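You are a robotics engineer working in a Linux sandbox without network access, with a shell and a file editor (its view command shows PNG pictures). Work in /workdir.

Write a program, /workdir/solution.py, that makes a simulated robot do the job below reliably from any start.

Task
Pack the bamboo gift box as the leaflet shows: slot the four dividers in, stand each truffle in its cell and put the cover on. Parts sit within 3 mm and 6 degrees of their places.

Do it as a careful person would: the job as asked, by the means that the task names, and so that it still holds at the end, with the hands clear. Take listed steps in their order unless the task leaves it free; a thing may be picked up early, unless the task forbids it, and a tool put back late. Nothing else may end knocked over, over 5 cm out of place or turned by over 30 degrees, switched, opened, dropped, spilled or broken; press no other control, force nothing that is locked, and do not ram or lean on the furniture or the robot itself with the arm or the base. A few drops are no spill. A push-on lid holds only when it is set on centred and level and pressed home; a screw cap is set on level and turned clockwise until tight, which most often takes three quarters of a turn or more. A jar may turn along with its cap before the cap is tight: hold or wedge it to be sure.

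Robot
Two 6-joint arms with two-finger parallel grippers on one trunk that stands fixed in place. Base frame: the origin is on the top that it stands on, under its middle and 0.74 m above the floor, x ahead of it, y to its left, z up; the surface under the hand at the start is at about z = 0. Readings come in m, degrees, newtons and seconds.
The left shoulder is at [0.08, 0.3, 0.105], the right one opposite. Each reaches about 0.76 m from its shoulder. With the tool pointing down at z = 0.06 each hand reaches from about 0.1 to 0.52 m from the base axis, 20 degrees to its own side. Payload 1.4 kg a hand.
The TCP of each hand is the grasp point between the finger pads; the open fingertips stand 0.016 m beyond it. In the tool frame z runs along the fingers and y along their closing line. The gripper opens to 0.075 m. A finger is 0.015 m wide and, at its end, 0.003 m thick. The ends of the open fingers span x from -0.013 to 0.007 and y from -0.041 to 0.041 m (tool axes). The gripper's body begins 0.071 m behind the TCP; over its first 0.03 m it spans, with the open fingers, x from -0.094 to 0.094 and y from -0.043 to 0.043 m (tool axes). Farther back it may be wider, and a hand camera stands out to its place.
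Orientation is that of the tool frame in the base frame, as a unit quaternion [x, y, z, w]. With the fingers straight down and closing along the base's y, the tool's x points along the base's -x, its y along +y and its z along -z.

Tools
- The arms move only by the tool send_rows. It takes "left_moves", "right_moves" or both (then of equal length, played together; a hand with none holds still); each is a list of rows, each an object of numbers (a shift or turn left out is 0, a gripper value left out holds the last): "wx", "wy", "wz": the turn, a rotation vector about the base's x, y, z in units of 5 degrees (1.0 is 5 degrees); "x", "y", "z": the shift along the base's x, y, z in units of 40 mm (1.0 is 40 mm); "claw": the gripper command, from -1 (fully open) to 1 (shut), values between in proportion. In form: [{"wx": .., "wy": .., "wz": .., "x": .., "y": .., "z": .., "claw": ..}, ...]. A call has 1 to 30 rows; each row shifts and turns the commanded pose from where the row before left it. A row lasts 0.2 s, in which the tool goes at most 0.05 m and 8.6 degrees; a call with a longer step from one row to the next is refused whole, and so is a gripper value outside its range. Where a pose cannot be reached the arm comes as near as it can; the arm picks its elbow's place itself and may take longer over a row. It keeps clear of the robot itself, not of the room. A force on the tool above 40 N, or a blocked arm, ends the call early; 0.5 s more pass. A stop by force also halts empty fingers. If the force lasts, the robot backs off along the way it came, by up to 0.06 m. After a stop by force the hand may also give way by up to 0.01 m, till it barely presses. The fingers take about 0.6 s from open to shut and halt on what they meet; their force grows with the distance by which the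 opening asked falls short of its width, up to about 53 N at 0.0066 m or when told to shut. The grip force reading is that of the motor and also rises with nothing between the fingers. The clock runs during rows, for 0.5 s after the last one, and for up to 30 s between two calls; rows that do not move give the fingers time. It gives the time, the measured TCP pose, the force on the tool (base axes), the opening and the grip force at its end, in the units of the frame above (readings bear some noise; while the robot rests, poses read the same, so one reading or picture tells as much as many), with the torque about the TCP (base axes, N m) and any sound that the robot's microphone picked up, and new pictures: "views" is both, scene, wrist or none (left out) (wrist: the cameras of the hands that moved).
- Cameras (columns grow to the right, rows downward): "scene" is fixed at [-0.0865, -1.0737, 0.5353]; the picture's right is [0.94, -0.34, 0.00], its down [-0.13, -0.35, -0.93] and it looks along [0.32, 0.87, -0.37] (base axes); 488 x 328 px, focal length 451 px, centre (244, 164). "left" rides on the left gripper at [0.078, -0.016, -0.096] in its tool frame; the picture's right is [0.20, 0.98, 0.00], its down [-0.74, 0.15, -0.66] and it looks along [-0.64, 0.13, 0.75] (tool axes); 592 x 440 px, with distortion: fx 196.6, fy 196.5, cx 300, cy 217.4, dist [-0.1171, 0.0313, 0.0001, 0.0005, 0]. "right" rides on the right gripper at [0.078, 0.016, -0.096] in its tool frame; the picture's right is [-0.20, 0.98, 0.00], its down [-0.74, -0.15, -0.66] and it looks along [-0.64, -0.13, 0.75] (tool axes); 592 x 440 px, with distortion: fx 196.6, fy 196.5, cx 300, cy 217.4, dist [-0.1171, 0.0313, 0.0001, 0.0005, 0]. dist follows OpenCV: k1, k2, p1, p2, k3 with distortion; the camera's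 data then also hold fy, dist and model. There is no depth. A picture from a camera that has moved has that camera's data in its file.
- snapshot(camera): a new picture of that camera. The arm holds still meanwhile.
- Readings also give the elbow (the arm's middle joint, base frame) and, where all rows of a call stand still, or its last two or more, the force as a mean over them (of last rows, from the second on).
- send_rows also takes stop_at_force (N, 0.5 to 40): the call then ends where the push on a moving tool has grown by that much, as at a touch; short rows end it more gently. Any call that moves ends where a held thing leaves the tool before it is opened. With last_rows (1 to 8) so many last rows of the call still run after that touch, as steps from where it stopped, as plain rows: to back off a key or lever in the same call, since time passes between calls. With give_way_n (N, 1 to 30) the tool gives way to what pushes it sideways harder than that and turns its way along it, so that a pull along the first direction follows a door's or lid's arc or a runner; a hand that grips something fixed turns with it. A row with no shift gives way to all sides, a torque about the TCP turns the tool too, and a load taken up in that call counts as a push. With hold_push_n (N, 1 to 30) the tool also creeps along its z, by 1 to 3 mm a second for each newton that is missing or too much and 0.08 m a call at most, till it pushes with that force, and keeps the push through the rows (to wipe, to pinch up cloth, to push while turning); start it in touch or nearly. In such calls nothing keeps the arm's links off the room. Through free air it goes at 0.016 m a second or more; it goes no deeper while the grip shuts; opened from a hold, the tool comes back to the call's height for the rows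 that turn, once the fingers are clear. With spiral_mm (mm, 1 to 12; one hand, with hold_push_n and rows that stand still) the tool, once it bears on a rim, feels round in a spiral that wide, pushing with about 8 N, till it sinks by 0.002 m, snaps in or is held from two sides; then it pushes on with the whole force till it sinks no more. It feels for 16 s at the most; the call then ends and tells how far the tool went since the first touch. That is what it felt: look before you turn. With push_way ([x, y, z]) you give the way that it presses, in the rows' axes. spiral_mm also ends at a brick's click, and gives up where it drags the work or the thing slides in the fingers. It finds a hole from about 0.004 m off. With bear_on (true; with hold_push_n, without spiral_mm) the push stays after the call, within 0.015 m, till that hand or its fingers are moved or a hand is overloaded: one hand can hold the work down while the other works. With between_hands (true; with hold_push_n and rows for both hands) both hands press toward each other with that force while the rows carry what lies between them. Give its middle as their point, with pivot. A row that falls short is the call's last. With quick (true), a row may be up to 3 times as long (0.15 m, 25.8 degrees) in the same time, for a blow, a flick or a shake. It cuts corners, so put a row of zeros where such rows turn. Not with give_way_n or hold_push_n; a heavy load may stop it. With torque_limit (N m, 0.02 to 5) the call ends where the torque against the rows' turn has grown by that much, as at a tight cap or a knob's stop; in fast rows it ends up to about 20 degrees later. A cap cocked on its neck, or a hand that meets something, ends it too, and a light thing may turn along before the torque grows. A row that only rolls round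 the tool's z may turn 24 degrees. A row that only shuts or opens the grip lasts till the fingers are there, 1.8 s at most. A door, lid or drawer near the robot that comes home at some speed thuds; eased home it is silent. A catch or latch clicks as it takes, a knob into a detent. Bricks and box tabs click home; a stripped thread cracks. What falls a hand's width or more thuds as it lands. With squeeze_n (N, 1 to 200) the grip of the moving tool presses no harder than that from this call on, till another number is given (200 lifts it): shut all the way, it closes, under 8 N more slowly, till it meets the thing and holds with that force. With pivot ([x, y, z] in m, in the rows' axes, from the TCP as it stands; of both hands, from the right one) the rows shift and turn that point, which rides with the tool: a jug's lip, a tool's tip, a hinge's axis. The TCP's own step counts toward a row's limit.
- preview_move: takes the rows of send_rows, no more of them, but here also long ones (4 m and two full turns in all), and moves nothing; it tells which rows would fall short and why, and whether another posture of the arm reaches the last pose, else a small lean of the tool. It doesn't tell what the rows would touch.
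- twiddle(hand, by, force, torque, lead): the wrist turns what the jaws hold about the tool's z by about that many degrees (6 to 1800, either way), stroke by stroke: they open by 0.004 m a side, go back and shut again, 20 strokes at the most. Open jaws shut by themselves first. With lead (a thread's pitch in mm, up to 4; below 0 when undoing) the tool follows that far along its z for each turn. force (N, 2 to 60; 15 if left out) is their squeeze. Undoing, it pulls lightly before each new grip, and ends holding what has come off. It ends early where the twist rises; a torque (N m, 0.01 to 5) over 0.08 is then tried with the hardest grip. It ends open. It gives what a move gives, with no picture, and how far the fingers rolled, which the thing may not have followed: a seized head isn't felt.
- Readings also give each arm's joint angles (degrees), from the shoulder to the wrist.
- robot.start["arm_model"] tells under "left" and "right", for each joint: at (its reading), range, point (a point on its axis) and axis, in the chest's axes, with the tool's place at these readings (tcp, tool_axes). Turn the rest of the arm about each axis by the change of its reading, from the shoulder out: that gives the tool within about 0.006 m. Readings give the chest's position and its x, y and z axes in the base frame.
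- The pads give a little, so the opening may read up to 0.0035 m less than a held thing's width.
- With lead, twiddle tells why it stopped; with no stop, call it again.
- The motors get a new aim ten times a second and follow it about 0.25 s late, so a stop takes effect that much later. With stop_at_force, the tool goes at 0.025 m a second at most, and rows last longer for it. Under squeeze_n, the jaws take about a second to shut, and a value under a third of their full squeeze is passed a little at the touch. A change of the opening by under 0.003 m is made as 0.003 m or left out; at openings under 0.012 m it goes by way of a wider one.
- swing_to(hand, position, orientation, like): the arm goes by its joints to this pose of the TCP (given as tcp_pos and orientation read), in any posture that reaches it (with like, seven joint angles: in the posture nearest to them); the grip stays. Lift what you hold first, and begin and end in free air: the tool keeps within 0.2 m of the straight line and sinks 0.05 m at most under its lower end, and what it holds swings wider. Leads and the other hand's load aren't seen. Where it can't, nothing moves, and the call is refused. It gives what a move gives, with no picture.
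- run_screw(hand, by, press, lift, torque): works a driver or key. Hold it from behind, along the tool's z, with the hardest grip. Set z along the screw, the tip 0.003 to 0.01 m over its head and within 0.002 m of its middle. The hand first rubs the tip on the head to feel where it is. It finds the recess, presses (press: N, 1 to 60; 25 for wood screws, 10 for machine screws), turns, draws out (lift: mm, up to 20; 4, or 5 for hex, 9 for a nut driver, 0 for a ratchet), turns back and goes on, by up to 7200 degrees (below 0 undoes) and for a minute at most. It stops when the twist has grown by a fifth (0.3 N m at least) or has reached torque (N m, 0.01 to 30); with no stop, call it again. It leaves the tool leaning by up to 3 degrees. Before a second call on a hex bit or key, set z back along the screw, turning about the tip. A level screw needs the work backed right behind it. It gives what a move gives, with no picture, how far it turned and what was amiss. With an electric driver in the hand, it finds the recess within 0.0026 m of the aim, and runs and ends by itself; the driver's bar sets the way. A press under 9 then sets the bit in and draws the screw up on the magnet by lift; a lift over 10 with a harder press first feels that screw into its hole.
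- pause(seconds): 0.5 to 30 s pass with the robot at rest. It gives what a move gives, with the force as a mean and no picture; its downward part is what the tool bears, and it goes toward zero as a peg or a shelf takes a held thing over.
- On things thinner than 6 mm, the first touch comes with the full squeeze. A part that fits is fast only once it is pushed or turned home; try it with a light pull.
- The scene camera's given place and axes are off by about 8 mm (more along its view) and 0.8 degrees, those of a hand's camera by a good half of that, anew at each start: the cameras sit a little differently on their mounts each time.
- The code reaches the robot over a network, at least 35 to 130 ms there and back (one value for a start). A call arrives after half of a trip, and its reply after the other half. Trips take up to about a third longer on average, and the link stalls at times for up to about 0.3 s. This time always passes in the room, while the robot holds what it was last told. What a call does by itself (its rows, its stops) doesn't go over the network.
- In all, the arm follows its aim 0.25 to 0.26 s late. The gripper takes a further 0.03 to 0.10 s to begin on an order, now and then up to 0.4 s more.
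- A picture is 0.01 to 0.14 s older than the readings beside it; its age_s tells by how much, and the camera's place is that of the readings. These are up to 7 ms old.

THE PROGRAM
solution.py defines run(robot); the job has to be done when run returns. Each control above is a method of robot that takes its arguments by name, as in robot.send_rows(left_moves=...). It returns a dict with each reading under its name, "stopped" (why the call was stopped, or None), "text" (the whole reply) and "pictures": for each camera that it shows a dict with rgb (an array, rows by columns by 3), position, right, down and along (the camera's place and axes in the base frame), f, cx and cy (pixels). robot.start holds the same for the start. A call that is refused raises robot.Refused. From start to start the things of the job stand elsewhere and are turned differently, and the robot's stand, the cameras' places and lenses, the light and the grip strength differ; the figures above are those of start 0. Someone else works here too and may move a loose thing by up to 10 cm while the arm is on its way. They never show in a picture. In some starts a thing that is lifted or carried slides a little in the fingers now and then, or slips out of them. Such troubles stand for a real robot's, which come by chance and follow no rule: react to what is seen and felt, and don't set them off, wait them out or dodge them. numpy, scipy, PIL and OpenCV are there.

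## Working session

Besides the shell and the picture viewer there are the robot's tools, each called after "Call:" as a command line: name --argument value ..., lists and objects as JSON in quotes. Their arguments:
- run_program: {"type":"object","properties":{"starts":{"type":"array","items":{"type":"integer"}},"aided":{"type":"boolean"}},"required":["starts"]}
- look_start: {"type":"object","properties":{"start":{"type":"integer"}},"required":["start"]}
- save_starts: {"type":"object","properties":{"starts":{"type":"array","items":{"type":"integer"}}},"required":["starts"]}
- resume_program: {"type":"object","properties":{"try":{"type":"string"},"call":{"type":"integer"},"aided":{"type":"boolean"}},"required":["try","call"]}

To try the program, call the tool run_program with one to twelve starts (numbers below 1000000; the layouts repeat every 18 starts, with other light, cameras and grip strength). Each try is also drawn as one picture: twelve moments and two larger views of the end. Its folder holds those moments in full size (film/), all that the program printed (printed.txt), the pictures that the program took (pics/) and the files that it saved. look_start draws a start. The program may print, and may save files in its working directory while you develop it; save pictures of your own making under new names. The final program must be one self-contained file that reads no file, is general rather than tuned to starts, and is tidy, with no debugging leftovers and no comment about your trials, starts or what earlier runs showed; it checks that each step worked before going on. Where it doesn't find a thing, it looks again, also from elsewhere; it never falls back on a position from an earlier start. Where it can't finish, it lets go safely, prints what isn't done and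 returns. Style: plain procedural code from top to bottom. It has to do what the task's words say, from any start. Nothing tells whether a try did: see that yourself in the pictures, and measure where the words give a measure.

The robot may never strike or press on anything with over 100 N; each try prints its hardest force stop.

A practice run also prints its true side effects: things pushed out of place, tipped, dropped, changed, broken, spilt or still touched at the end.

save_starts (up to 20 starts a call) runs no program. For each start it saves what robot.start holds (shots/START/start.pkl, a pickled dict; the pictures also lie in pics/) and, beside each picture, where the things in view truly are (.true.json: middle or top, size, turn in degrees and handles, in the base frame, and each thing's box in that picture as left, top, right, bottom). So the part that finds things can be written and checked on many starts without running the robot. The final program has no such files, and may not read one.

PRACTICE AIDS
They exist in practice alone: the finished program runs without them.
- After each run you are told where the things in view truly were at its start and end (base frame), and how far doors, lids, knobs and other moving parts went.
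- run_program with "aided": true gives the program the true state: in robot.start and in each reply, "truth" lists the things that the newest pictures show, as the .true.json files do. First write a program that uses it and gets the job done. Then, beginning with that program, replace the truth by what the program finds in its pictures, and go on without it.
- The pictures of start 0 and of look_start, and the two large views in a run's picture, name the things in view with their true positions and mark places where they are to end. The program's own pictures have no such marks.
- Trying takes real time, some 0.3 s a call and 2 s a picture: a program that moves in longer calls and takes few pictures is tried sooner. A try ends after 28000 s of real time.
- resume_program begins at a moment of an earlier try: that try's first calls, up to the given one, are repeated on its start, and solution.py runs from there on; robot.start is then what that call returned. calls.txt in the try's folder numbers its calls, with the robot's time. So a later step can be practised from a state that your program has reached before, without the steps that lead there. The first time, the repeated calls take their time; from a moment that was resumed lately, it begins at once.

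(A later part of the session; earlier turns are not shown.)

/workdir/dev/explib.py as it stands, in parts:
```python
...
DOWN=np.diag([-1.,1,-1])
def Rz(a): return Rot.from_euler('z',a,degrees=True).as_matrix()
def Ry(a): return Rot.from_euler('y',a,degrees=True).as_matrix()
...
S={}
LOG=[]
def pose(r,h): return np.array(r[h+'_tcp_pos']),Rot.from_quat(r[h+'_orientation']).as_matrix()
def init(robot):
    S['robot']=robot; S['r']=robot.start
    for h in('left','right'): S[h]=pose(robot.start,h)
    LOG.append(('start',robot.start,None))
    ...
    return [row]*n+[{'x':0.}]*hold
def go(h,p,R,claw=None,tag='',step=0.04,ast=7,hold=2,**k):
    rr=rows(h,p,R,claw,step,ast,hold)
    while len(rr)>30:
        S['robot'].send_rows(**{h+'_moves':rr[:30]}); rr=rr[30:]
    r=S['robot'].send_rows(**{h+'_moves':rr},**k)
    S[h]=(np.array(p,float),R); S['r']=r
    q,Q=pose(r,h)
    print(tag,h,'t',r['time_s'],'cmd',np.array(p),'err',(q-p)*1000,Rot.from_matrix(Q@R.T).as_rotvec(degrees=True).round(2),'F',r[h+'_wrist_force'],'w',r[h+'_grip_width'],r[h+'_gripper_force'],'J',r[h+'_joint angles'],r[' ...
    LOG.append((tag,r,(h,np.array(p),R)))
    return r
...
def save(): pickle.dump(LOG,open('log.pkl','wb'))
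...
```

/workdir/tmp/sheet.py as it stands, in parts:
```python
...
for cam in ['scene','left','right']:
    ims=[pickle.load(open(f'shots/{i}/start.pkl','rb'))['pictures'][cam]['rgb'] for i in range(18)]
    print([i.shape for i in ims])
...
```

View /workdir/runs/003_start4/film.png

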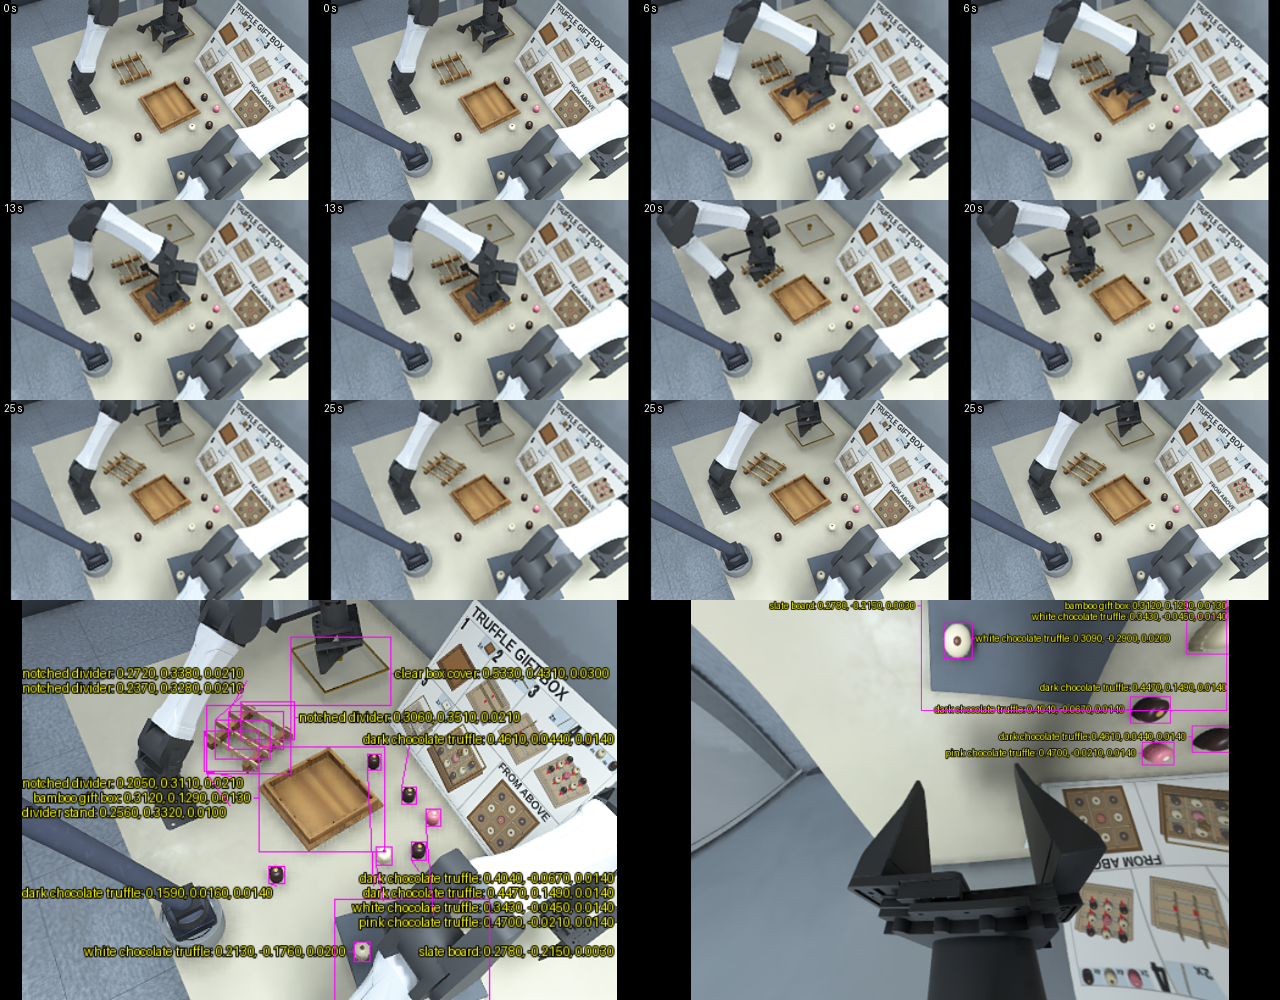

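```bash
cd /workdir; cat > dev/kin.py <<'E'
def fk(model,q):
    """Tool pose in the base frame, joint axes and points, for seven joint readings (degrees)."""
    R=np.eye(3); t=np.zeros(3); ax=[]; pts=[]
    for a,p,d in zip(np.array(model['axis']),np.array(model['point']),np.radians(np.array(q)-model['at'])):
        n=np.linalg.norm(a)
        if n<.5: continue
        a=a/n
        ax.append(R@a); pts.append(R@p+t+[0,0,.105])
        Q=Rot.from_rotvec(a*d).as_matrix()
        t=t+R@(p-Q@p); R=R@Q
    T=Rot.from_matrix(np.array(model['tool_axes']).T).as_matrix()
    return R@model['tcp']+t+[0,0,.105],R@T,np.array(ax),np.array(pts)
J6=[0,1,3,4,5,6]
def ik(model,p,R,q0=None):
    q=np.array(model['at'] if q0 is None else q0,float)
    for i in range(60):
        P,Q,ax,pts=fk(model,q)
        e=np.r_[p-P,Rot.from_matrix(R@Q.T).as_rotvec()]
        if np.abs(e).max()<1e-5: break
        J=np.vstack([np.cross(ax,P-pts).T,ax.T])
        d=np.linalg.solve(J.T@J+1e-5*np.eye(6),J.T@e)
        q[J6]+=np.degrees(d*min(1,.3/np.abs(d).max()))
    rg=np.array(model['range'])[J6]
    m=np.minimum(q[J6]-rg[:,0],rg[:,1]-q[J6]).min()
    return q,(m if np.abs(e).max()<1e-3 else -99)
E
cat > tmp/t.py <<'E'
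exec(open('dev/explib.py').read()); exec(open('dev/kin.py').read())
L=pickle.load(open('runs/003_start4/log.pkl','rb'))
M=L[0][1]['arm_model']['left']
for tag,r,c in L[:14:2]:
    P,Q,_,_=fk(M,r['left_joint angles']); p,R=pose(r,'left')
    print(tag,(P-p)*1e3,Rot.from_matrix(Q@R.T).as_rotvec(degrees=True))
print('tool down margin; rows radius from J1 axis; cols z')
zs=[0.0,0.02,0.05,0.08,0.11,0.14,0.17,0.2,0.25]
for tilt in [0,-15,-30,15,30]:
  print('tilt',tilt, zs)
  for r in np.arange(0.1,0.66,0.05):
    print('%.2f'%r,[int(ik(M,np.array([0.06+r,0.3,z]),Ry(tilt)@DOWN)[1]) for z in zs])
E
python3 tmp/t.py
python3 - <<'E'
from PIL import Image
import numpy as np
ims=[np.array(Image.open(f'/workdir/runs/003_start4/pics/{n}_left.png').convert('RGB').resize((888,660),Image.LANCZOS)) for n in ['002','003','010','016']]
Image.fromarray(np.vstack([np.hstack(ims[:2]),np.hstack(ims[2:])])).save('/workdir/tmp/a.png')
E
```

```text
start [-0.0447  0.009   0.1508] [-0.0432 -0.0444  0.046 ]
box20 [0.0784 0.1955 0.0542] [-0.0454 -0.0378 -0.0688]
box7 [-0.1282 -0.0058 -0.0134] [ 0.034   0.0951 -0.0486]
boxtilt [-0.3189 -0.0233  0.1505] [0.017  0.0233 0.0327]
st-90 [ 0.0251  0.1092 -0.0353] [-0.0602 -0.0289 -0.049 ]
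st0 [ 0.0309 -0.0606  0.0406] [-0.0063 -0.0261  0.1089]
cov [ 0.5276 -0.0114  0.4304] [-0.0065 -0.0427 -0.0076]
tool down margin; rows radius from J1 axis; cols z
tilt 0 [0.0, 0.02, 0.05, 0.08, 0.11, 0.14, 0.17, 0.2, 0.25]
0.10 [22, 26, 22, 15, 8, 2, -4, -10, -20]
0.15 [31, 34, 27, 20, 13, 6, 0, -6, -17]
0.20 [42, 37, 29, 22, 15, 8, 2, -4, -16]
0.25 [40, 36, 29, 22, 15, 8, 2, -5, -18]
0.30 [37, 33, 26, 20, 13, 6, 0, -8, -25]
0.35 [32, 28, 22, 16, 9, 1, -6, -16, -99]
0.40 [25, 21, 15, 8, 0, -9, -99, -99, -99]
0.45 [13, 8, 0, -99, -99, -99, -99, -99, -99]
0.50 [-99, -99, -99, -99, -99, -99, -99, -99, -99]
0.55 [-99, -99, -99, -99, -99, -99, -99, -99, -99]
0.60 [-99, -99, -99, -99, -99, -99, -99, -99, -99]
0.65 [-99, -99, -99, -99, -99, -99, -99, -99, -99]
tilt -15 [0.0, 0.02, 0.05, 0.08, 0.11, 0.14, 0.17, 0.2, 0.25]
0.10 [15, 19, 25, 18, 13, 7, 2, -3, -12]
0.15 [21, 25, 31, 27, 21, 14, 8, 2, -7]
0.20 [29, 32, 38, 33, 26, 19, 13, 6, -4]
0.25 [39, 42, 43, 36, 29, 22, 15, 9, -2]
0.30 [50, 51, 44, 37, 30, 23, 16, 9, -3]
0.35 [53, 48, 42, 35, 28, 21, 14, 7, -8]
0.40 [48, 44, 38, 31, 25, 17, 10, 0, -99]
0.45 [41, 38, 31, 25, 17, 9, -3, -99, -99]
0.50 [31, 27, 20, 10, -99, -99, -99, -99, -99]
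0.55 [-99, -99, -99, -99, -99, -99, -99, -99, -99]
0.60 [-99, -99, -99, -99, -99, -99, -99, -99, -99]
0.65 [-99, -99, -99, -99, -99, -99, -99, -99, -99]
tilt -30 [0.0, 0.02, 0.05, 0.08, 0.11, 0.14, 0.17, 0.2, 0.25]
0.10 [9, 13, 20, 20, 16, 12, 8, 4, -3]
0.15 [11, 15, 22, 29, 28, 22, 17, 12, 3]
0.20 [16, 20, 26, 33, 37, 30, 24, 18, 8]
0.25 [25, 28, 33, 39, 43, 36, 30, 23, 12]
0.30 [35, 37, 42, 48, 47, 40, 33, 26, 15]
0.35 [46, 48, 53, 55, 48, 41, 34, 27, 15]
0.40 [58, 61, 60, 54, 47, 40, 33, 26, 12]
0.45 [67, 63, 57, 50, 44, 37, 30, 21, 2]
0.50 [61, 57, 51, 45, 38, 30, 21, 8, -99]
0.55 [52, 48, 42, 34, 25, -99, -99, -99, -99]
0.60 [23, -99, -99, -99, -99, -99, -99, -99, -99]
0.65 [-99, -99, -99, -99, -99, -99, -99, -99, -99]
tilt 15 [0.0, 0.02, 0.05, 0.08, 0.11, 0.14, 0.17, 0.2, 0.25]
0.10 [31, 26, 18, 10, 3, -3, -10, -16, -27]
0.15 [32, 27, 19, 12, 5, -1, -8, -15, -27]
0.20 [29, 25, 18, 11, 4, -1, -8, -15, -28]
0.25 [25, 21, 15, 8, 2, -4, -11, -18, -34]
0.30 [20, 16, 10, 3, -2, -9, -17, -26, -99]
0.35 [11, 8, 2, -4, -11, -21, -99, -99, -99]
0.40 [-1, -5, -14, -99, -99, -99, -99, -99, -99]
0.45 [-99, -99, -99, -99, -99, -99, -99, -99, -99]
0.50 [-99, -99, -99, -99, -99, -99, -99, -99, -99]
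0.55 [-99, -99, -99, -99, -99, -99, -99, -99, -99]
0.60 [-99, -99, -99, -99, -99, -99, -99, -99, -99]
0.65 [-99, -99, -99, -99, -99, -99, -99, -99, -99]
tilt 30 [0.0, 0.02, 0.05, 0.08, 0.11, 0.14, 0.17, 0.2, 0.25]
0.10 [26, 20, 13, 5, -1, -8, -15, -22, -33]
0.15 [22, 17, 11, 4, -2, -9, -15, -22, -34]
0.20 [17, 13, 7, 1, -5, -11, -18, -25, -38]
0.25 [10, 7, 1, -4, -10, -17, -24, -31, -49]
0.30 [2, -1, -6, -12, -19, -26, -35, -99, -99]
0.35 [-10, -14, -21, -31, -99, -99, -99, -99, -99]
0.40 [-99, -99, -99, -99, -99, -99, -99, -99, -99]
0.45 [-99, -99, -99, -99, -99, -99, -99, -99, -99]
0.50 [-99, -99, -99, -99, -99, -99, -99, -99, -99]
0.55 [-99, -99, -99, -99, -99, -99, -99, -99, -99]
0.60 [-99, -99, -99, -99, -99, -99, -99, -99, -99]
0.65 [-99, -99, -99, -99, -99, -99, -99, -99, -99]
```

View /workdir/tmp/a.png

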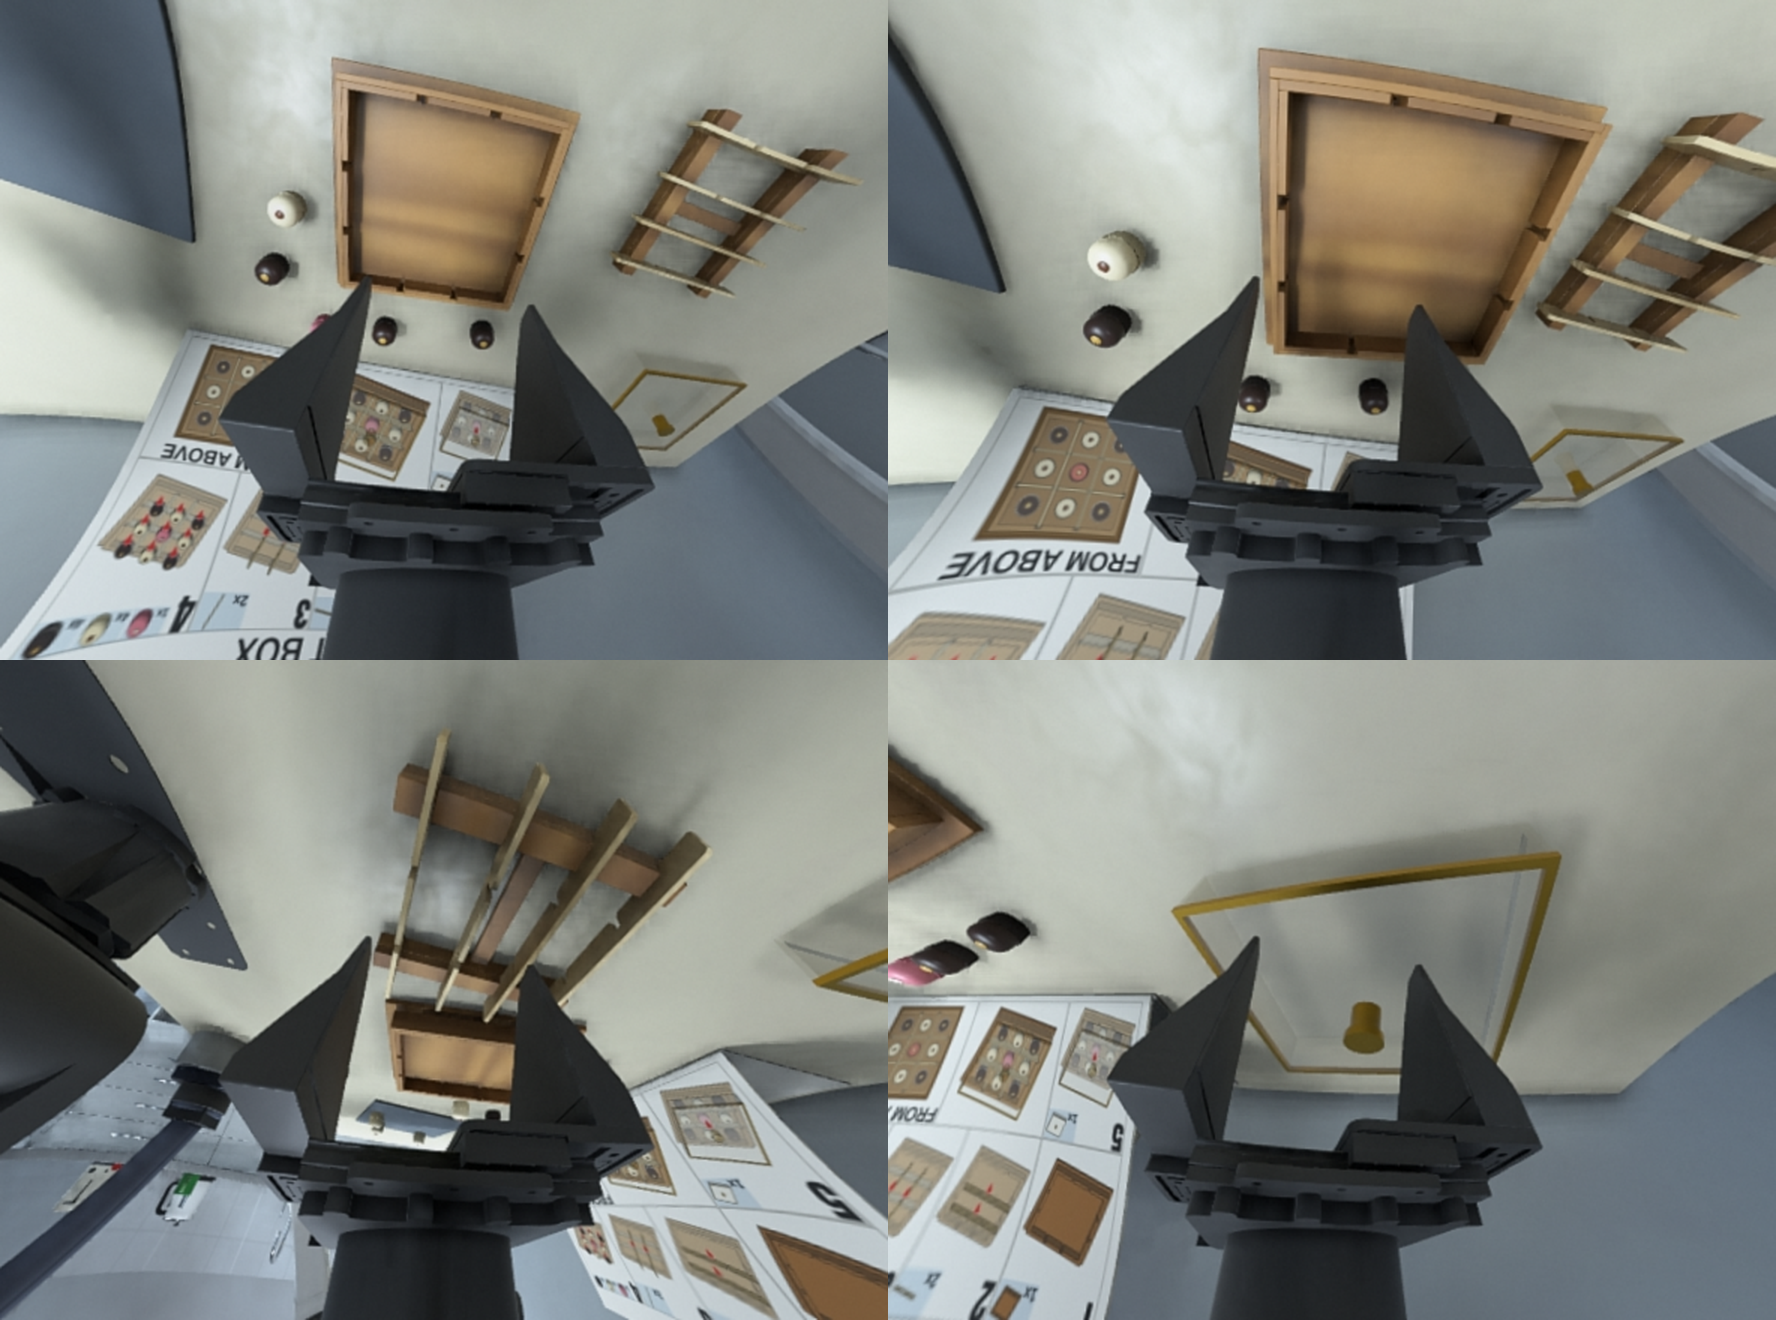

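```bash
cd /workdir; python3 - <<'E'
s=open('dev/explib.py').read()
s=s.replace("""def go(h,p,R,claw=None,tag='',step=0.04,ast=7,hold=2,**k):
""","""def go(h,p,R,claw=None,tag='',step=0.04,ast=7,hold=2,**k):
    S[h]=pose(S['r'],h)
    m=ik(S['robot'].start['arm_model'][h],np.array(p,float),R)[1]
    if m<2: print('SKIP',tag,m); return
""")
s+='''
def rel(h,d,w=(0,0,0),n=1,hold=1,**k):
    row=dict(zip(('x','y','z','wx','wy','wz'),map(float,np.r_[np.array(d)/n/.04,np.array(w)/n/5])))
    r=S['robot'].send_rows(**{h+'_moves':[row]*n+[{'x':0.}]*hold},**k); S['r']=r
    LOG.append(('rel',r,(h,d,w)))
    return r
def tool(yaw,tilt=0): return Rz(yaw)@Ry(tilt)@DOWN
'''
open('dev/explib.py','w').write(s)
E
cat > dev/e2.py <<'E'
def run(robot):
    init(robot)
    b=np.array([0.323,0.081,0]); st=np.array([0.279,0.318,0]); c=np.array([0.533,0.431,0])
    try:
        go('left',[0.35,0.25,0.13],DOWN,tag='a')
        for yaw,tilt,d in [(0,0,[0,0,.13]),(0,0,[0,0,.075]),(-45,0,[0,0,.13]),(-45,0,[0.02,-0.02,.075]),(-90,0,[0,0,.075]),(-90,0,[0,0,.13]),(-135,0,[0,0,.1]),(-90,0,[0,-0.04,.055]),(-45,-30,[0,0,.1]),(-45,-20,[0,0,.2]),(-45,15,[-0.03,0.03,.07]),(0,0,[0.04,0,.055]),(45,0,[0,0,.1]),(0,0,[-0.05,0,.08]),(0,0,[-0.08,0,.055])]:
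            go('left',b+d,tool(yaw,tilt),tag='box',views='wrist')
        go('left',[0.3,0.2,0.12],DOWN,tag='a')
        for yaw,tilt,d in [(0,0,[0,0,.12]),(0,0,[-0.02,0,.06]),(0,-20,[-0.07,0,.06]),(0,10,[0.07,0,.06]),(-45,0,[0,0,.1]),(-94,0,[0,0,.12]),(-94,0,[0,0,.06]),(-45,0,[0,0,.1]),(0,0,[0,0,.12]),(86,0,[0,0,.07]),(0,0,[0,0,.12])]:
            go('left',st+d,tool(yaw,tilt),tag='rack',views='wrist')
        for yaw,tilt,d in [(15,0,[-0.12,-0.03,.11]),(15,-25,[-0.05,-0.01,.14]),(15,-25,[0,0,.1]),(15,-25,[-0.13,-0.03,.05])]:
            go('left',c+d,tool(yaw,tilt),tag='cover',views='wrist')
        go('left',b+[0,0,.1],tool(0),tag='b')
        go('left',b+[0,0,.07],tool(0),tag='b')
        for ax in range(3):
            for sg in [1]*8+[-1]*12+[1]*4:
                d=np.zeros(3); d[ax]=sg*.001
                p0,R0=pose(S['r'],'left'); r=rel('left',d); p,R=pose(r,'left')
                print('step',ax,sg,((p-p0)*1e3).round(1),Rot.from_matrix(R@R0.T).as_rotvec(degrees=True).round(2),r['left_wrist_force'],r['left_joint angles'])
        for cl in [0,.5,.8,1]:
            r=robot.send_rows(left_moves=[{'claw':cl}]*3,views='wrist'); LOG.append(('claw',r,cl)); print(cl,r['left_grip_width'])
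    finally: save()
E
cat dev/explib.py dev/kin.py dev/e2.py > solution.py
```

```text
(no output)
```

Call:
run_program --starts '[4]'

```text
start 4: the program ran to its end; ended at 141 s after 110 calls; force stops 0; side effects: none; picture: runs/004_start4/film.png
truly, at the start (base frame, m): bamboo gift box middle [0.323, 0.081, 0.013], turned -89.0 degrees; notched divider middle [0.225, 0.321, 0.021], turned -94.0 degrees; notched divider middle [0.261, 0.319, 0.021], turned -94.0 degrees; notched divider middle [0.297, 0.316, 0.021], turned -94.0 degrees; notched divider middle [0.333, 0.314, 0.021], turned -94.0 degrees; dark chocolate truffle middle [0.461, 0.044, 0.014], turned 67.0 degrees; dark chocolate truffle middle [0.404, -0.067, 0.014], turned -96.0 degrees; dark chocolate truffle middle [0.447, 0.149, 0.014], turned 149.0 degrees; dark chocolate truffle middle [0.159, 0.016, 0.014], turned 40.0 degrees; white chocolate truffle middle [0.213, -0.176, 0.02], turned -133.0 degrees; white chocolate truffle middle [0.309, -0.29, 0.02], turned -139.0 degrees; white chocolate truffle middle [0.343, -0.045, 0.014], turned -93.0 degrees; pink chocolate truffle middle [0.47, -0.021, 0.014], turned -24.0 degrees; clear box cover middle [0.533, 0.431, 0.03], turned 179.0 degrees; divider stand middle [0.279, 0.318, 0.01], turned -94.0 degrees; slate board middle [0.278, -0.215, 0.003], turned -103.0 degrees
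truly, at the end (base frame, m): bamboo gift box middle [0.255, 0.127, 0.013], turned -88.0 degrees; notched divider middle [0.225, 0.321, 0.021], turned -94.0 degrees; notched divider middle [0.261, 0.319, 0.021], turned -94.0 degrees; notched divider middle [0.297, 0.316, 0.021], turned -94.0 degrees; notched divider middle [0.333, 0.314, 0.021], turned -94.0 degrees; dark chocolate truffle middle [0.461, 0.044, 0.014], turned 67.0 degrees; dark chocolate truffle middle [0.404, -0.067, 0.014], turned -96.0 degrees; dark chocolate truffle middle [0.447, 0.149, 0.014], turned 149.0 degrees; dark chocolate truffle middle [0.159, 0.016, 0.014], turned 40.0 degrees; white chocolate truffle middle [0.213, -0.176, 0.02], turned -133.0 degrees; white chocolate truffle middle [0.309, -0.29, 0.02], turned -139.0 degrees; white chocolate truffle middle [0.343, -0.045, 0.014], turned -93.0 degrees; pink chocolate truffle middle [0.47, -0.021, 0.014], turned -24.0 degrees; clear box cover middle [0.533, 0.431, 0.03], turned 179.0 degrees; slate board middle [0.278, -0.215, 0.003], turned -103.0 degrees; divider stand middle [0.279, 0.318, 0.01], turned -94.0 degrees
35.8, 24.7, 0.0, 86.9, 68.8, 90.2, 36.1]
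step 2 1 [0.  0.2 0.2] [-0.    0.11  0.  ] [-0.9, 0.2, -0.9] [35.8, 24.7, 0.0, 86.9, 68.9, 90.2, 36.1]
step 2 1 [0. 0. 0.] [0. 0. 0.] [-0.9, -0.1, -1.3] [35.8, 24.7, 0.0, 86.9, 68.9, 90.2, 36.1]
step 2 1 [0.1 0.  0.8] [0. 0. 0.] [-1.3, 1.6, -0.8] [35.8, 24.7, 0.0, 86.8, 69.1, 90.2, 36.1]
step 2 1 [-0.2  0.2  0.9] [ 0.11  0.   -0.  ] [-0.8, 0.8, -1.5] [35.8, 24.7, 0.0, 86.6, 69.4, 90.2, 36.1]
step 2 1 [-0.1  0.1  0. ] [0. 0. 0.] [-0.9, 0.6, -1.2] [35.8, 24.7, 0.0, 86.6, 69.4, 90.2, 36.1]
step 2 1 [-0.5 -0.4  1.3] [-0.    0.   -0.11] [-0.8, -0.3, -2.2] [35.9, 24.6, 0.0, 86.3, 69.7, 90.2, 36.1]
step 2 1 [-0.1  0.3  0.4] [ 0.11  0.   -0.  ] [-0.2, 0.6, -3.0] [35.8, 24.6, 0.0, 86.2, 69.8, 90.2, 36.1]
step 2 1 [ 0.9 -0.2  2.1] [-0.11 -0.    0.11] [-0.4, 0.2, -1.8] [35.8, 24.6, 0.0, 85.7, 70.2, 90.2, 36.1]
step 2 -1 [ 0.1  0.  -0.2] [0. 0. 0.] [2.0, -1.6, -0.3] [35.8, 24.6, 0.0, 85.8, 70.1, 90.2, 36.1]
step 2 -1 [ 0.   0.1 -0.6] [0. 0. 0.] [2.8, -1.4, 0.9] [35.8, 24.7, 0.0, 85.9, 70.1, 90.2, 36.1]
step 2 -1 [-0.7  0.7 -0.5] [0.11 0.11 0.  ] [3.7, -1.9, 1.4] [35.8, 24.6, 0.0, 86.0, 70.1, 90.2, 36.1]
step 2 -1 [-0.4  0.4 -1. ] [0.11 0.11 0.  ] [2.2, -1.7, 0.9] [35.7, 24.7, 0.0, 86.3, 70.0, 90.2, 36.1]
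step 2 -1 [ 0.   0.2 -0.7] [0. 0. 0.] [1.7, -1.4, 0.2] [35.7, 24.7, 0.0, 86.4, 69.9, 90.2, 36.1]
step 2 -1 [-0.2  0.1 -1. ] [-0.    0.11  0.  ] [1.2, -1.2, 1.9] [35.7, 24.7, 0.0, 86.7, 69.7, 90.2, 36.1]
step 2 -1 [-0.4  0.2 -1. ] [ 0.11  0.   -0.  ] [2.4, -2.7, -0.3] [35.7, 24.7, 0.0, 86.9, 69.4, 90.2, 36.1]
step 2 -1 [-0.8 -0.5 -1.2] [0. 0. 0.] [2.3, -2.0, 1.6] [35.8, 24.7, 0.0, 87.1, 69.2, 90.2, 36.1]
step 2 -1 [ 0.   0.4 -1.2] [0. 0. 0.] [2.8, -2.1, 0.8] [35.8, 24.7, 0.0, 87.4, 68.9, 90.2, 36.1]
step 2 -1 [ 0.9 -0.1 -0.3] [-0.11 -0.11 -0.11] [-0.1, -0.2, 1.2] [35.7, 24.7, 0.0, 87.5, 68.7, 90.2, 36.1]
step 2 -1 [ 0.   0.  -0.4] [0. 0. 0.] [1.7, -1.3, 1.0] [35.7, 24.7, 0.0, 87.5, 68.6, 90.2, 36.1]
step 2 -1 [ 0.2 -0.1 -1.3] [-0.11 -0.12  0.11] [1.0, -1.0, 1.4] [35.7, 24.7, 0.0, 87.8, 68.3, 90.2, 36.1]
step 2 1 [-0.1  0.   0.1] [0. 0. 0.] [-1.4, 0.7, -0.9] [35.7, 24.7, 0.0, 87.8, 68.3, 90.2, 36.1]
step 2 1 [ 0.2 -0.1  0.4] [0. 0. 0.] [-2.9, 1.3, -1.2] [35.7, 24.7, 0.0, 87.7, 68.4, 90.2, 36.1]
step 2 1 [ 0.9 -0.7  1.3] [-0.11 -0.11 -0.  ] [0.4, -0.4, -1.0] [35.7, 24.7, 0.0, 87.4, 68.5, 90.2, 36.1]
step 2 1 [-0.1  0.   0.3] [0. 0. 0.] [0.1, 0.3, -2.2] [35.7, 24.7, 0.0, 87.4, 68.5, 90.2, 36.1]
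0 0.0382
0.5 0.0191
0.8 0.0079
1 0.0
```

```bash
cd /workdir; grep -v '^step' runs/004_start4/printed.txt | cut -c1-175; grep '^step [01]' runs/004_start4/printed.txt | awk -F']' '{printf "%s] ", $1; if (NR%4==0) print ""}'
cat > dev/mont.py <<'E'
import sys,pickle,numpy as np,cv2
from PIL import Image
def mont(ims,cols,path='/workdir/tmp/a.png',scale=1,labels=None):
    ims=[cv2.resize(np.ascontiguousarray(i),None,fx=scale,fy=scale,interpolation=cv2.INTER_CUBIC if scale>1 else cv2.INTER_AREA) for i in ims]
    H=max(i.shape[0] for i in ims); W=max(i.shape[1] for i in ims)
    out=np.zeros((H*((len(ims)+cols-1)//cols),W*cols,3),np.uint8)
    for k,i in enumerate(ims):
        if i.ndim==2: i=np.dstack([i]*3)
        i=i.copy(); cv2.putText(i,str(labels[k] if labels else k),(3,16),0,.55,(255,0,0),2)
        out[k//cols*H:k//cols*H+i.shape[0],k%cols*W:k%cols*W+i.shape[1]]=i
    Image.fromarray(out).save(path)
def pics(run,cam):
    L=pickle.load(open(f'/workdir/runs/{run}/log.pkl','rb'))
    return [(t,r,r['pictures'][cam]) for t,r,c in L if cam in r.get('pictures',{})]
E
python3 - <<'E'
import sys; sys.path.insert(0,'/workdir/dev')
from mont import *
P=pics('004_start4','left')
mont([p['rgb'][:300] for t,r,p in P],6,scale=.5)
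E
```

```text
a left t 1.4 cmd [0.35 0.25 0.13] err [-2.2  0.4 -1.2] [-0.46  0.34 -0.57] F [-0.5, 0.5, -2.0] w 0.0749 0.0 J [8.3, 14.1, 0.0, 87.8, 78.3, 89.5, 7.7] None
box left t 3.3 cmd [0.323 0.081 0.13 ] err [ 3.9 -2.   0.6] [-0.23 -0.46  0.  ] F [-0.5, 0.3, 0.0] w 0.0749 0.0 J [35.5, 24.3, 0.0, 73.7, 81.6, 90.2, 35.4] None
box left t 4.7 cmd [0.323 0.081 0.075] err [-3.2  1.8  1.1] [0.57 0.46 0.11] F [1.4, -0.8, 0.2] w 0.0749 0.1 J [35.6, 23.8, 0.0, 86.9, 70.1, 90.2, 35.7] None
box left t 7.0 cmd [0.323 0.081 0.13 ] err [ 2.6 -1.8 -0.4] [-0.56 -0.76  1.06] F [1.1, -2.1, 0.7] w 0.0749 0.0 J [40.2, 25.7, 0.0, 71.7, 81.6, 90.0, -3.6] None
box left t 8.4 cmd [0.343 0.061 0.075] err [-2.2  2.2  1.4] [ 0.43  0.44 -0.03] F [-0.2, 1.5, 2.1] w 0.0749 0.0 J [40.7, 32.4, 0.0, 74.0, 74.1, 90.0, -4.3] None
box left t 10.7 cmd [0.323 0.081 0.075] err [ 0.3  0.2 -2.1] [0.32 0.32 0.32] F [4.4, -4.2, 0.6] w 0.0749 0.1 J [44.9, 23.2, 0.0, 88.4, 68.8, 90.0, -44.7] None
box left t 12.1 cmd [0.323 0.081 0.13 ] err [ 1.3 -2.1 -2.8] [-0.24 -0.41 -0.32] F [0.3, 0.4, -1.8] w 0.0749 0.0 J [45.1, 22.5, 0.0, 77.0, 80.0, 90.1, -45.1] None
box left t 14.4 cmd [0.323 0.081 0.1  ] err [-0.2  2.9  2.1] [0.38 0.28 0.18] F [3.3, -3.1, 0.4] w 0.0749 0.1 J [46.9, 15.3, 0.0, 92.4, 72.9, 90.0, -87.9] None
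box left t 16.9 cmd [0.323 0.041 0.055] err [ 0.4 -1.5  2.1] [ 0.   -0.16 -1.3 ] F [1.4, -0.9, 0.8] w 0.0749 0.0 J [49.3, 30.0, 0.0, 82.1, 67.9, 90.1, -42.0] None
box left t 19.5 cmd [0.323 0.081 0.1  ] err [-2.6  1.3 -1.6] [ 0.58  0.42 -0.05] F [2.4, -3.2, 0.6] w 0.0749 0.1 J [39.2, -1.9, 0.0, 114.7, 38.0, 87.2, -5.2] None
box left t 21.1 cmd [0.323 0.081 0.2  ] err [ 2.1 -3.1  1.3] [-1.23 -0.94  0.08] F [-3.1, 2.4, -3.0] w 0.0749 0.0 J [39.6, 8.3, 0.0, 78.2, 72.1, 87.9, -4.9] None
box left t 23.2 cmd [0.293 0.111 0.07 ] err [ 1.  -0.5  0.1] [-0.1  -0.05  0.31] F [-3.1, 3.8, 0.1] w 0.0749 0.1 J [40.2, 31.0, 0.0, 81.9, 81.9, 91.1, -4.3] None
box left t 25.6 cmd [0.363 0.081 0.055] err [-2.1  3.9  0. ] [ 0.8   1.15 -0.46] F [-3.2, 2.9, -0.1] w 0.0749 0.0 J [32.0, 32.5, 0.0, 78.8, 70.0, 90.1, 31.6] None
box left t 27.9 cmd [0.323 0.081 0.1  ] err [ 3.7 -3.1 -1.6] [-0.14 -0.56  0.18] F [3.9, -1.9, 1.0] w 0.0749 0.1 J [32.7, 17.6, 0.0, 90.2, 71.6, 90.2, 77.9] None
box left t 30.3 cmd [0.273 0.081 0.08 ] err [-3.2  0.9  1.2] [0.46 0.46 1.15] F [3.2, -2.5, 1.5] w 0.0749 0.1 J [40.6, 14.9, 0.0, 97.8, 68.0, 90.1, 41.8] None
box left t 31.4 cmd [0.243 0.081 0.055] err [-0.4  1.1 -0.9] [ 0.   0.  -0.8] F [1.5, -3.0, -0.2] w 0.0749 0.0 J [43.9, 11.4, 0.0, 108.4, 60.2, 90.0, 43.1] None
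a left t 33.2 cmd [0.3  0.2  0.12] err [ 1.1 -1.3 -1.5] [-0.11 -0.69  0.69] F [1.6, 0.1, -2.2] w 0.0749 0.0 J [19.5, 6.0, 0.0, 99.7, 73.7, 90.2, 20.3] None
rack left t 34.9 cmd [0.279 0.318 0.12 ] err [1.2 0.9 1.1] [ 0.23 -0.23  0.34] F [3.1, 0.6, 0.8] w 0.0749 0.0 J [-4.1, -1.7, 0.0, 107.2, 74.4, 90.2, -3.7] None
rack left t 36.3 cmd [0.259 0.318 0.06 ] err [-3.4 -1.   0.6] [0.  0.8 0. ] F [4.1, 0.7, 0.8] w 0.0749 0.1 J [-4.0, -4.2, 0.0, 123.6, 61.4, 90.1, -4.1] None
rack left t 37.2 cmd [0.209 0.318 0.06 ] err [21.   0.2  0.3] [-0.05 10.6  -0.36] F [2.9, -1.5, 0.8] w 0.0749 0.1 J [-5.6, -20.5, 0.0, 135.2, 56.0, 89.0, -5.9] None
rack left t 38.8 cmd [0.349 0.318 0.06 ] err [ 4.2 -1.8  0.1] [-0.87 -1.85 -0.73] F [-4.8, 0.1, -1.7] w 0.0749 0.1 J [-2.8, 23.5, 0.0, 93.0, 71.7, 89.6, -3.7] None
rack left t 41.2 cmd [0.279 0.318 0.1  ] err [-0.8  0.8  1. ] [0.54 0.4  0.95] F [3.7, -0.3, 0.9] w 0.0749 0.0 J [3.1, -4.0, 0.0, 114.1, 70.5, 90.6, -40.9] None
rack left t 43.7 cmd [0.279 0.318 0.12 ] err [1.9 1.5 0.4] [ 0.39 -0.58  0.35] F [3.1, 0.4, 2.1] w 0.0749 0.1 J [6.8, -12.0, 0.0, 116.4, 75.1, 90.4, -86.9] None
rack left t 45.1 cmd [0.279 0.318 0.06 ] err [-1.2  0.3  2.2] [ 0.42  0.39 -0.21] F [-1.3, 0.6, 1.3] w 0.0749 0.2 J [7.1, -10.1, 0.0, 128.3, 62.2, 90.4, -87.1] None
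rack left t 47.6 cmd [0.279 0.318 0.1  ] err [ 2.3 -0.3 -3.4] [ 0.01 -0.87 -1.26] F [-4.0, -0.3, -1.4] w 0.0749 0.0 J [3.3, -4.8, 0.0, 115.6, 68.4, 90.1, -43.0] None
rack left t 50.0 cmd [0.279 0.318 0.12 ] err [-1.2  0.4 -0.5] [ 0.   -0.23  0.11] F [-3.2, -0.1, -2.1] w 0.0749 0.0 J [-4.1, -2.3, 0.0, 108.1, 73.9, 90.0, -3.9] None
rack left t 53.5 cmd [0.279 0.318 0.07 ] err [-2.8 -1.  -0.4] [ 0.    0.   -0.13] F [1.4, 0.0, 0.6] w 0.0749 0.1 J [-15.5, -8.3, 0.0, 125.0, 63.3, 90.0, 70.3] None
rack left t 57.1 cmd [0.279 0.318 0.12 ] err [ 1.7 -0.2  1.1] [-0.11 -0.46  1.26] F [-2.1, 0.2, -1.7] w 0.0749 0.1 J [-4.2, -1.8, 0.0, 107.2, 74.2, 89.8, -2.8] None
cover left t 58.9 cmd [0.413 0.401 0.11 ] err [-2.4  2.2  0.6] [-0.03  0.23 -1.11] F [-6.5, -1.8, -2.5] w 0.0749 0.1 J [-16.1, 31.8, 0.0, 67.1, 81.3, 90.0, -2.3] None
cover left t 60.6 cmd [0.483 0.421 0.14 ] err [-0.4 -0.5 -1.6] [-0.31  1.21  0.04] F [5.3, 0.8, 1.8] w 0.0749 0.0 J [-16.0, 25.4, 0.0, 71.0, 59.9, 89.6, -0.9] None
cover left t 62.0 cmd [0.533 0.431 0.1  ] err [ 0.  -2.   1.5] [-0.09 -0.31 -0.07] F [-7.1, -1.6, -2.0] w 0.0749 0.0 J [-15.3, 36.2, 0.0, 63.1, 55.4, 89.7, -0.3] None
cover left t 63.7 cmd [0.403 0.401 0.05 ] err [-0.3  1.7 -3.2] [-0.13  0.03  0.98] F [4.3, 0.6, 0.1] w 0.0749 0.1 J [-16.8, 8.4, 0.0, 114.6, 32.2, 89.4, -0.7] None
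b left t 66.5 cmd [0.323 0.081 0.1  ] err [3.9 0.7 3. ] [-0.46 -1.37 -1.03] F [-3.4, 2.2, -2.5] w 0.0749 0.0 J [35.3, 22.8, 0.0, 81.9, 73.9, 90.5, 34.3] None
b left t 67.6 cmd [0.323 0.081 0.07 ] err [-2.3  0.6  2.5] [0.57 0.46 0.  ] F [0.0, 0.3, 2.5] w 0.0749 0.1 J [35.7, 24.2, 0.0, 87.2, 69.4, 90.2, 35.7] None
0 0.0382
0.5 0.0191
0.8 0.0079
1 0.0
step 0 1 [ 1.  -0.1 -1. ] step 0 1 [ 1.6 -0.2 -0.2] step 0 1 [ 2.1 -0.8  0.1] step 0 1 [ 0.2  0.2 -0.2] 
step 0 1 [ 1.9 -1.4  0. ] step 0 1 [ 0.3  0.3 -0.1] step 0 1 [ 0.3 -0.2 -0.4] step 0 1 [2.  0.2 0.4] 
step 0 -1 [-0.1  0.   0. ] step 0 -1 [-0.4 -0.5  0.2] step 0 -1 [-1.6  0.5 -1.4] step 0 -1 [-1.8  1.1 -0.7] 
step 0 -1 [-0.5  0.  -0.3] step 0 -1 [-1.9  0.   0.8] step 0 -1 [-0.6  0.6 -0.5] step 0 -1 [-1.7  0.2 -0.5] 
step 0 -1 [-1.  -0.2  0.3] step 0 -1 [-0.3  0.2 -0.3] step 0 -1 [-1.8  0.1  0.2] step 0 -1 [-0.4  0.3 -0.2] 
step 0 1 [ 0.2 -0.1  0.2] step 0 1 [ 0.9 -0.8  0.5] step 0 1 [ 0.5  0.5 -0.1] step 0 1 [ 1.8 -0.3  0.9] 
step 1 1 [0.1 0.3 0.1] step 1 1 [-0.2  0.4  0.1] step 1 1 [ 0.2  1.3 -0.6] step 1 1 [ 0.2  0.8 -0.5] 
step 1 1 [-0.3  1.4 -0.2] step 1 1 [0. 0. 0.] step 1 1 [-0.2  1.8 -0.3] step 1 1 [ 0.3  0.9 -0.1] 
step 1 -1 [0. 0. 0.] step 1 -1 [ 0.1 -1.3  0.5] step 1 -1 [ 0.  -1.   0.1] step 1 -1 [ 0.4 -0.8  0.6] 
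step 1 -1 [ 0.  -0.2  0. ] step 1 -1 [-0.3 -0.9  0.1] step 1 -1 [ 0.5 -1.6  0.5] step 1 -1 [-0.2 -1.  -0.4] 
step 1 -1 [ 1.1 -1.9  0.2] step 1 -1 [-0.4 -0.6  0.1] step 1 -1 [-0.3 -1.2  0.6] step 1 -1 [-0.2 -0.2 -1. ] 
step 1 1 [0. 0. 0.] step 1 1 [0.4 0.5 0.1] step 1 1 [0.5 1.  0.2] step 1 1 [0. 0. 0.] 
```

View /workdir/tmp/a.png

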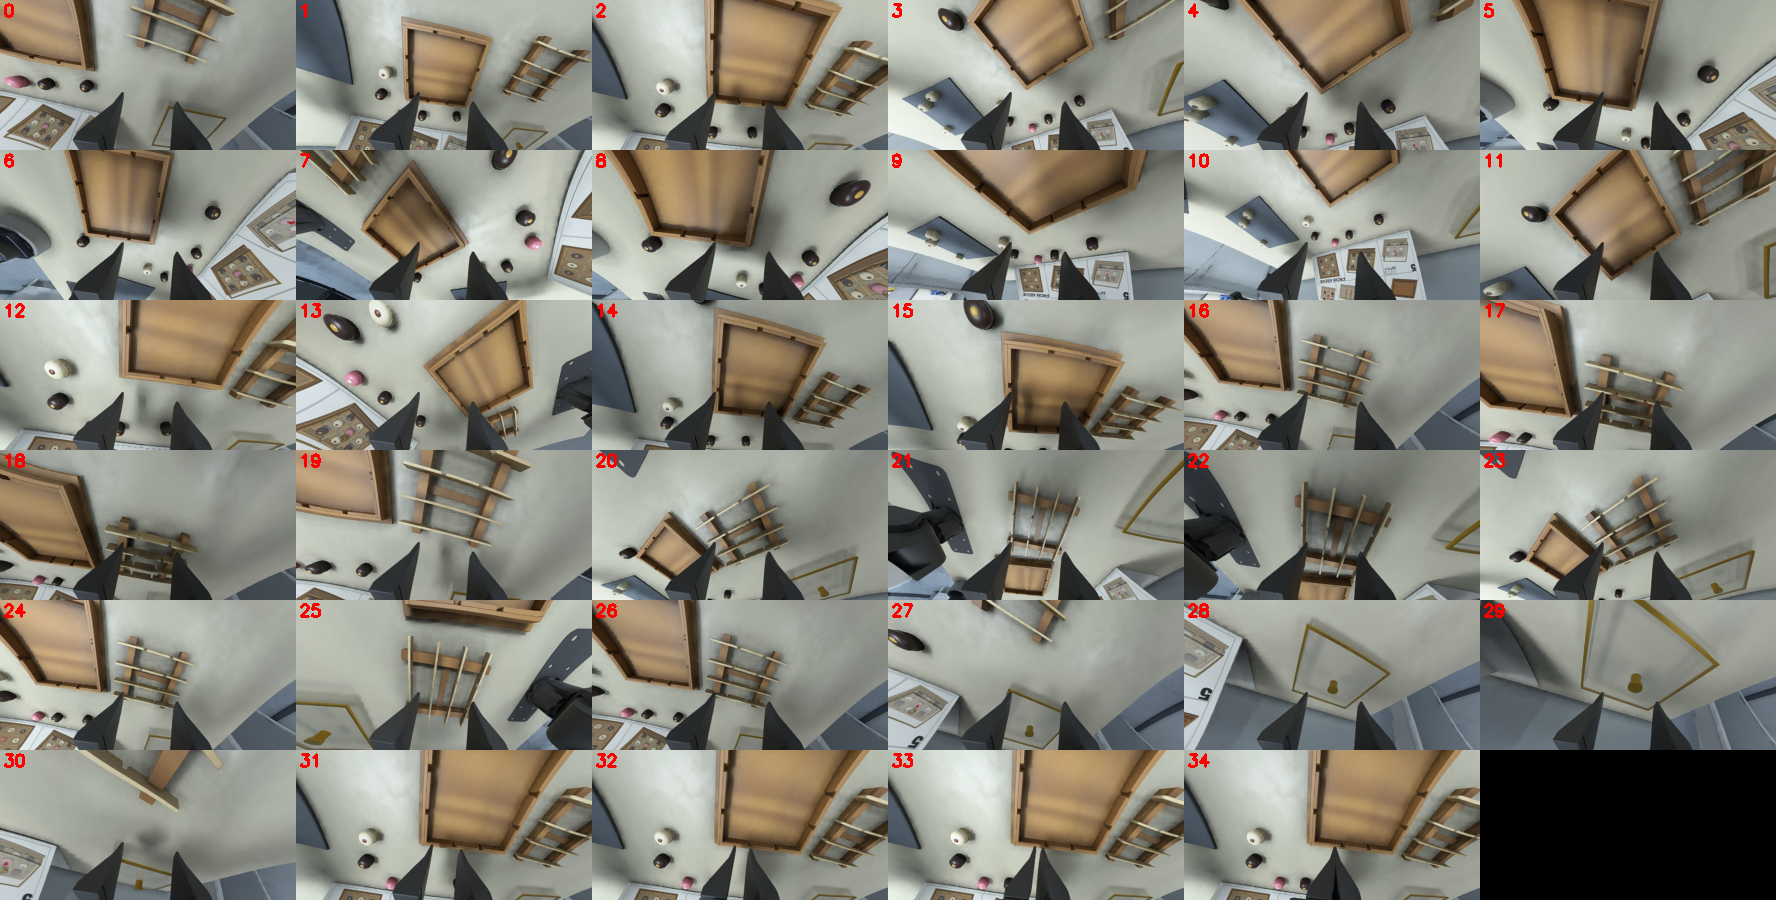

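```bash
cd /workdir; python3 - <<'E'
import sys; sys.path.insert(0,'/workdir/dev')
from mont import *
P=pics('004_start4','left')
im=lambda i:P[i][2]['rgb']
mont([im(15)[50:250,210:500],im(9)[0:200,190:480],im(30)[0:200,90:380],im(22)[30:230,180:470]],2,scale=3)
E
```

```text
(no output)
```

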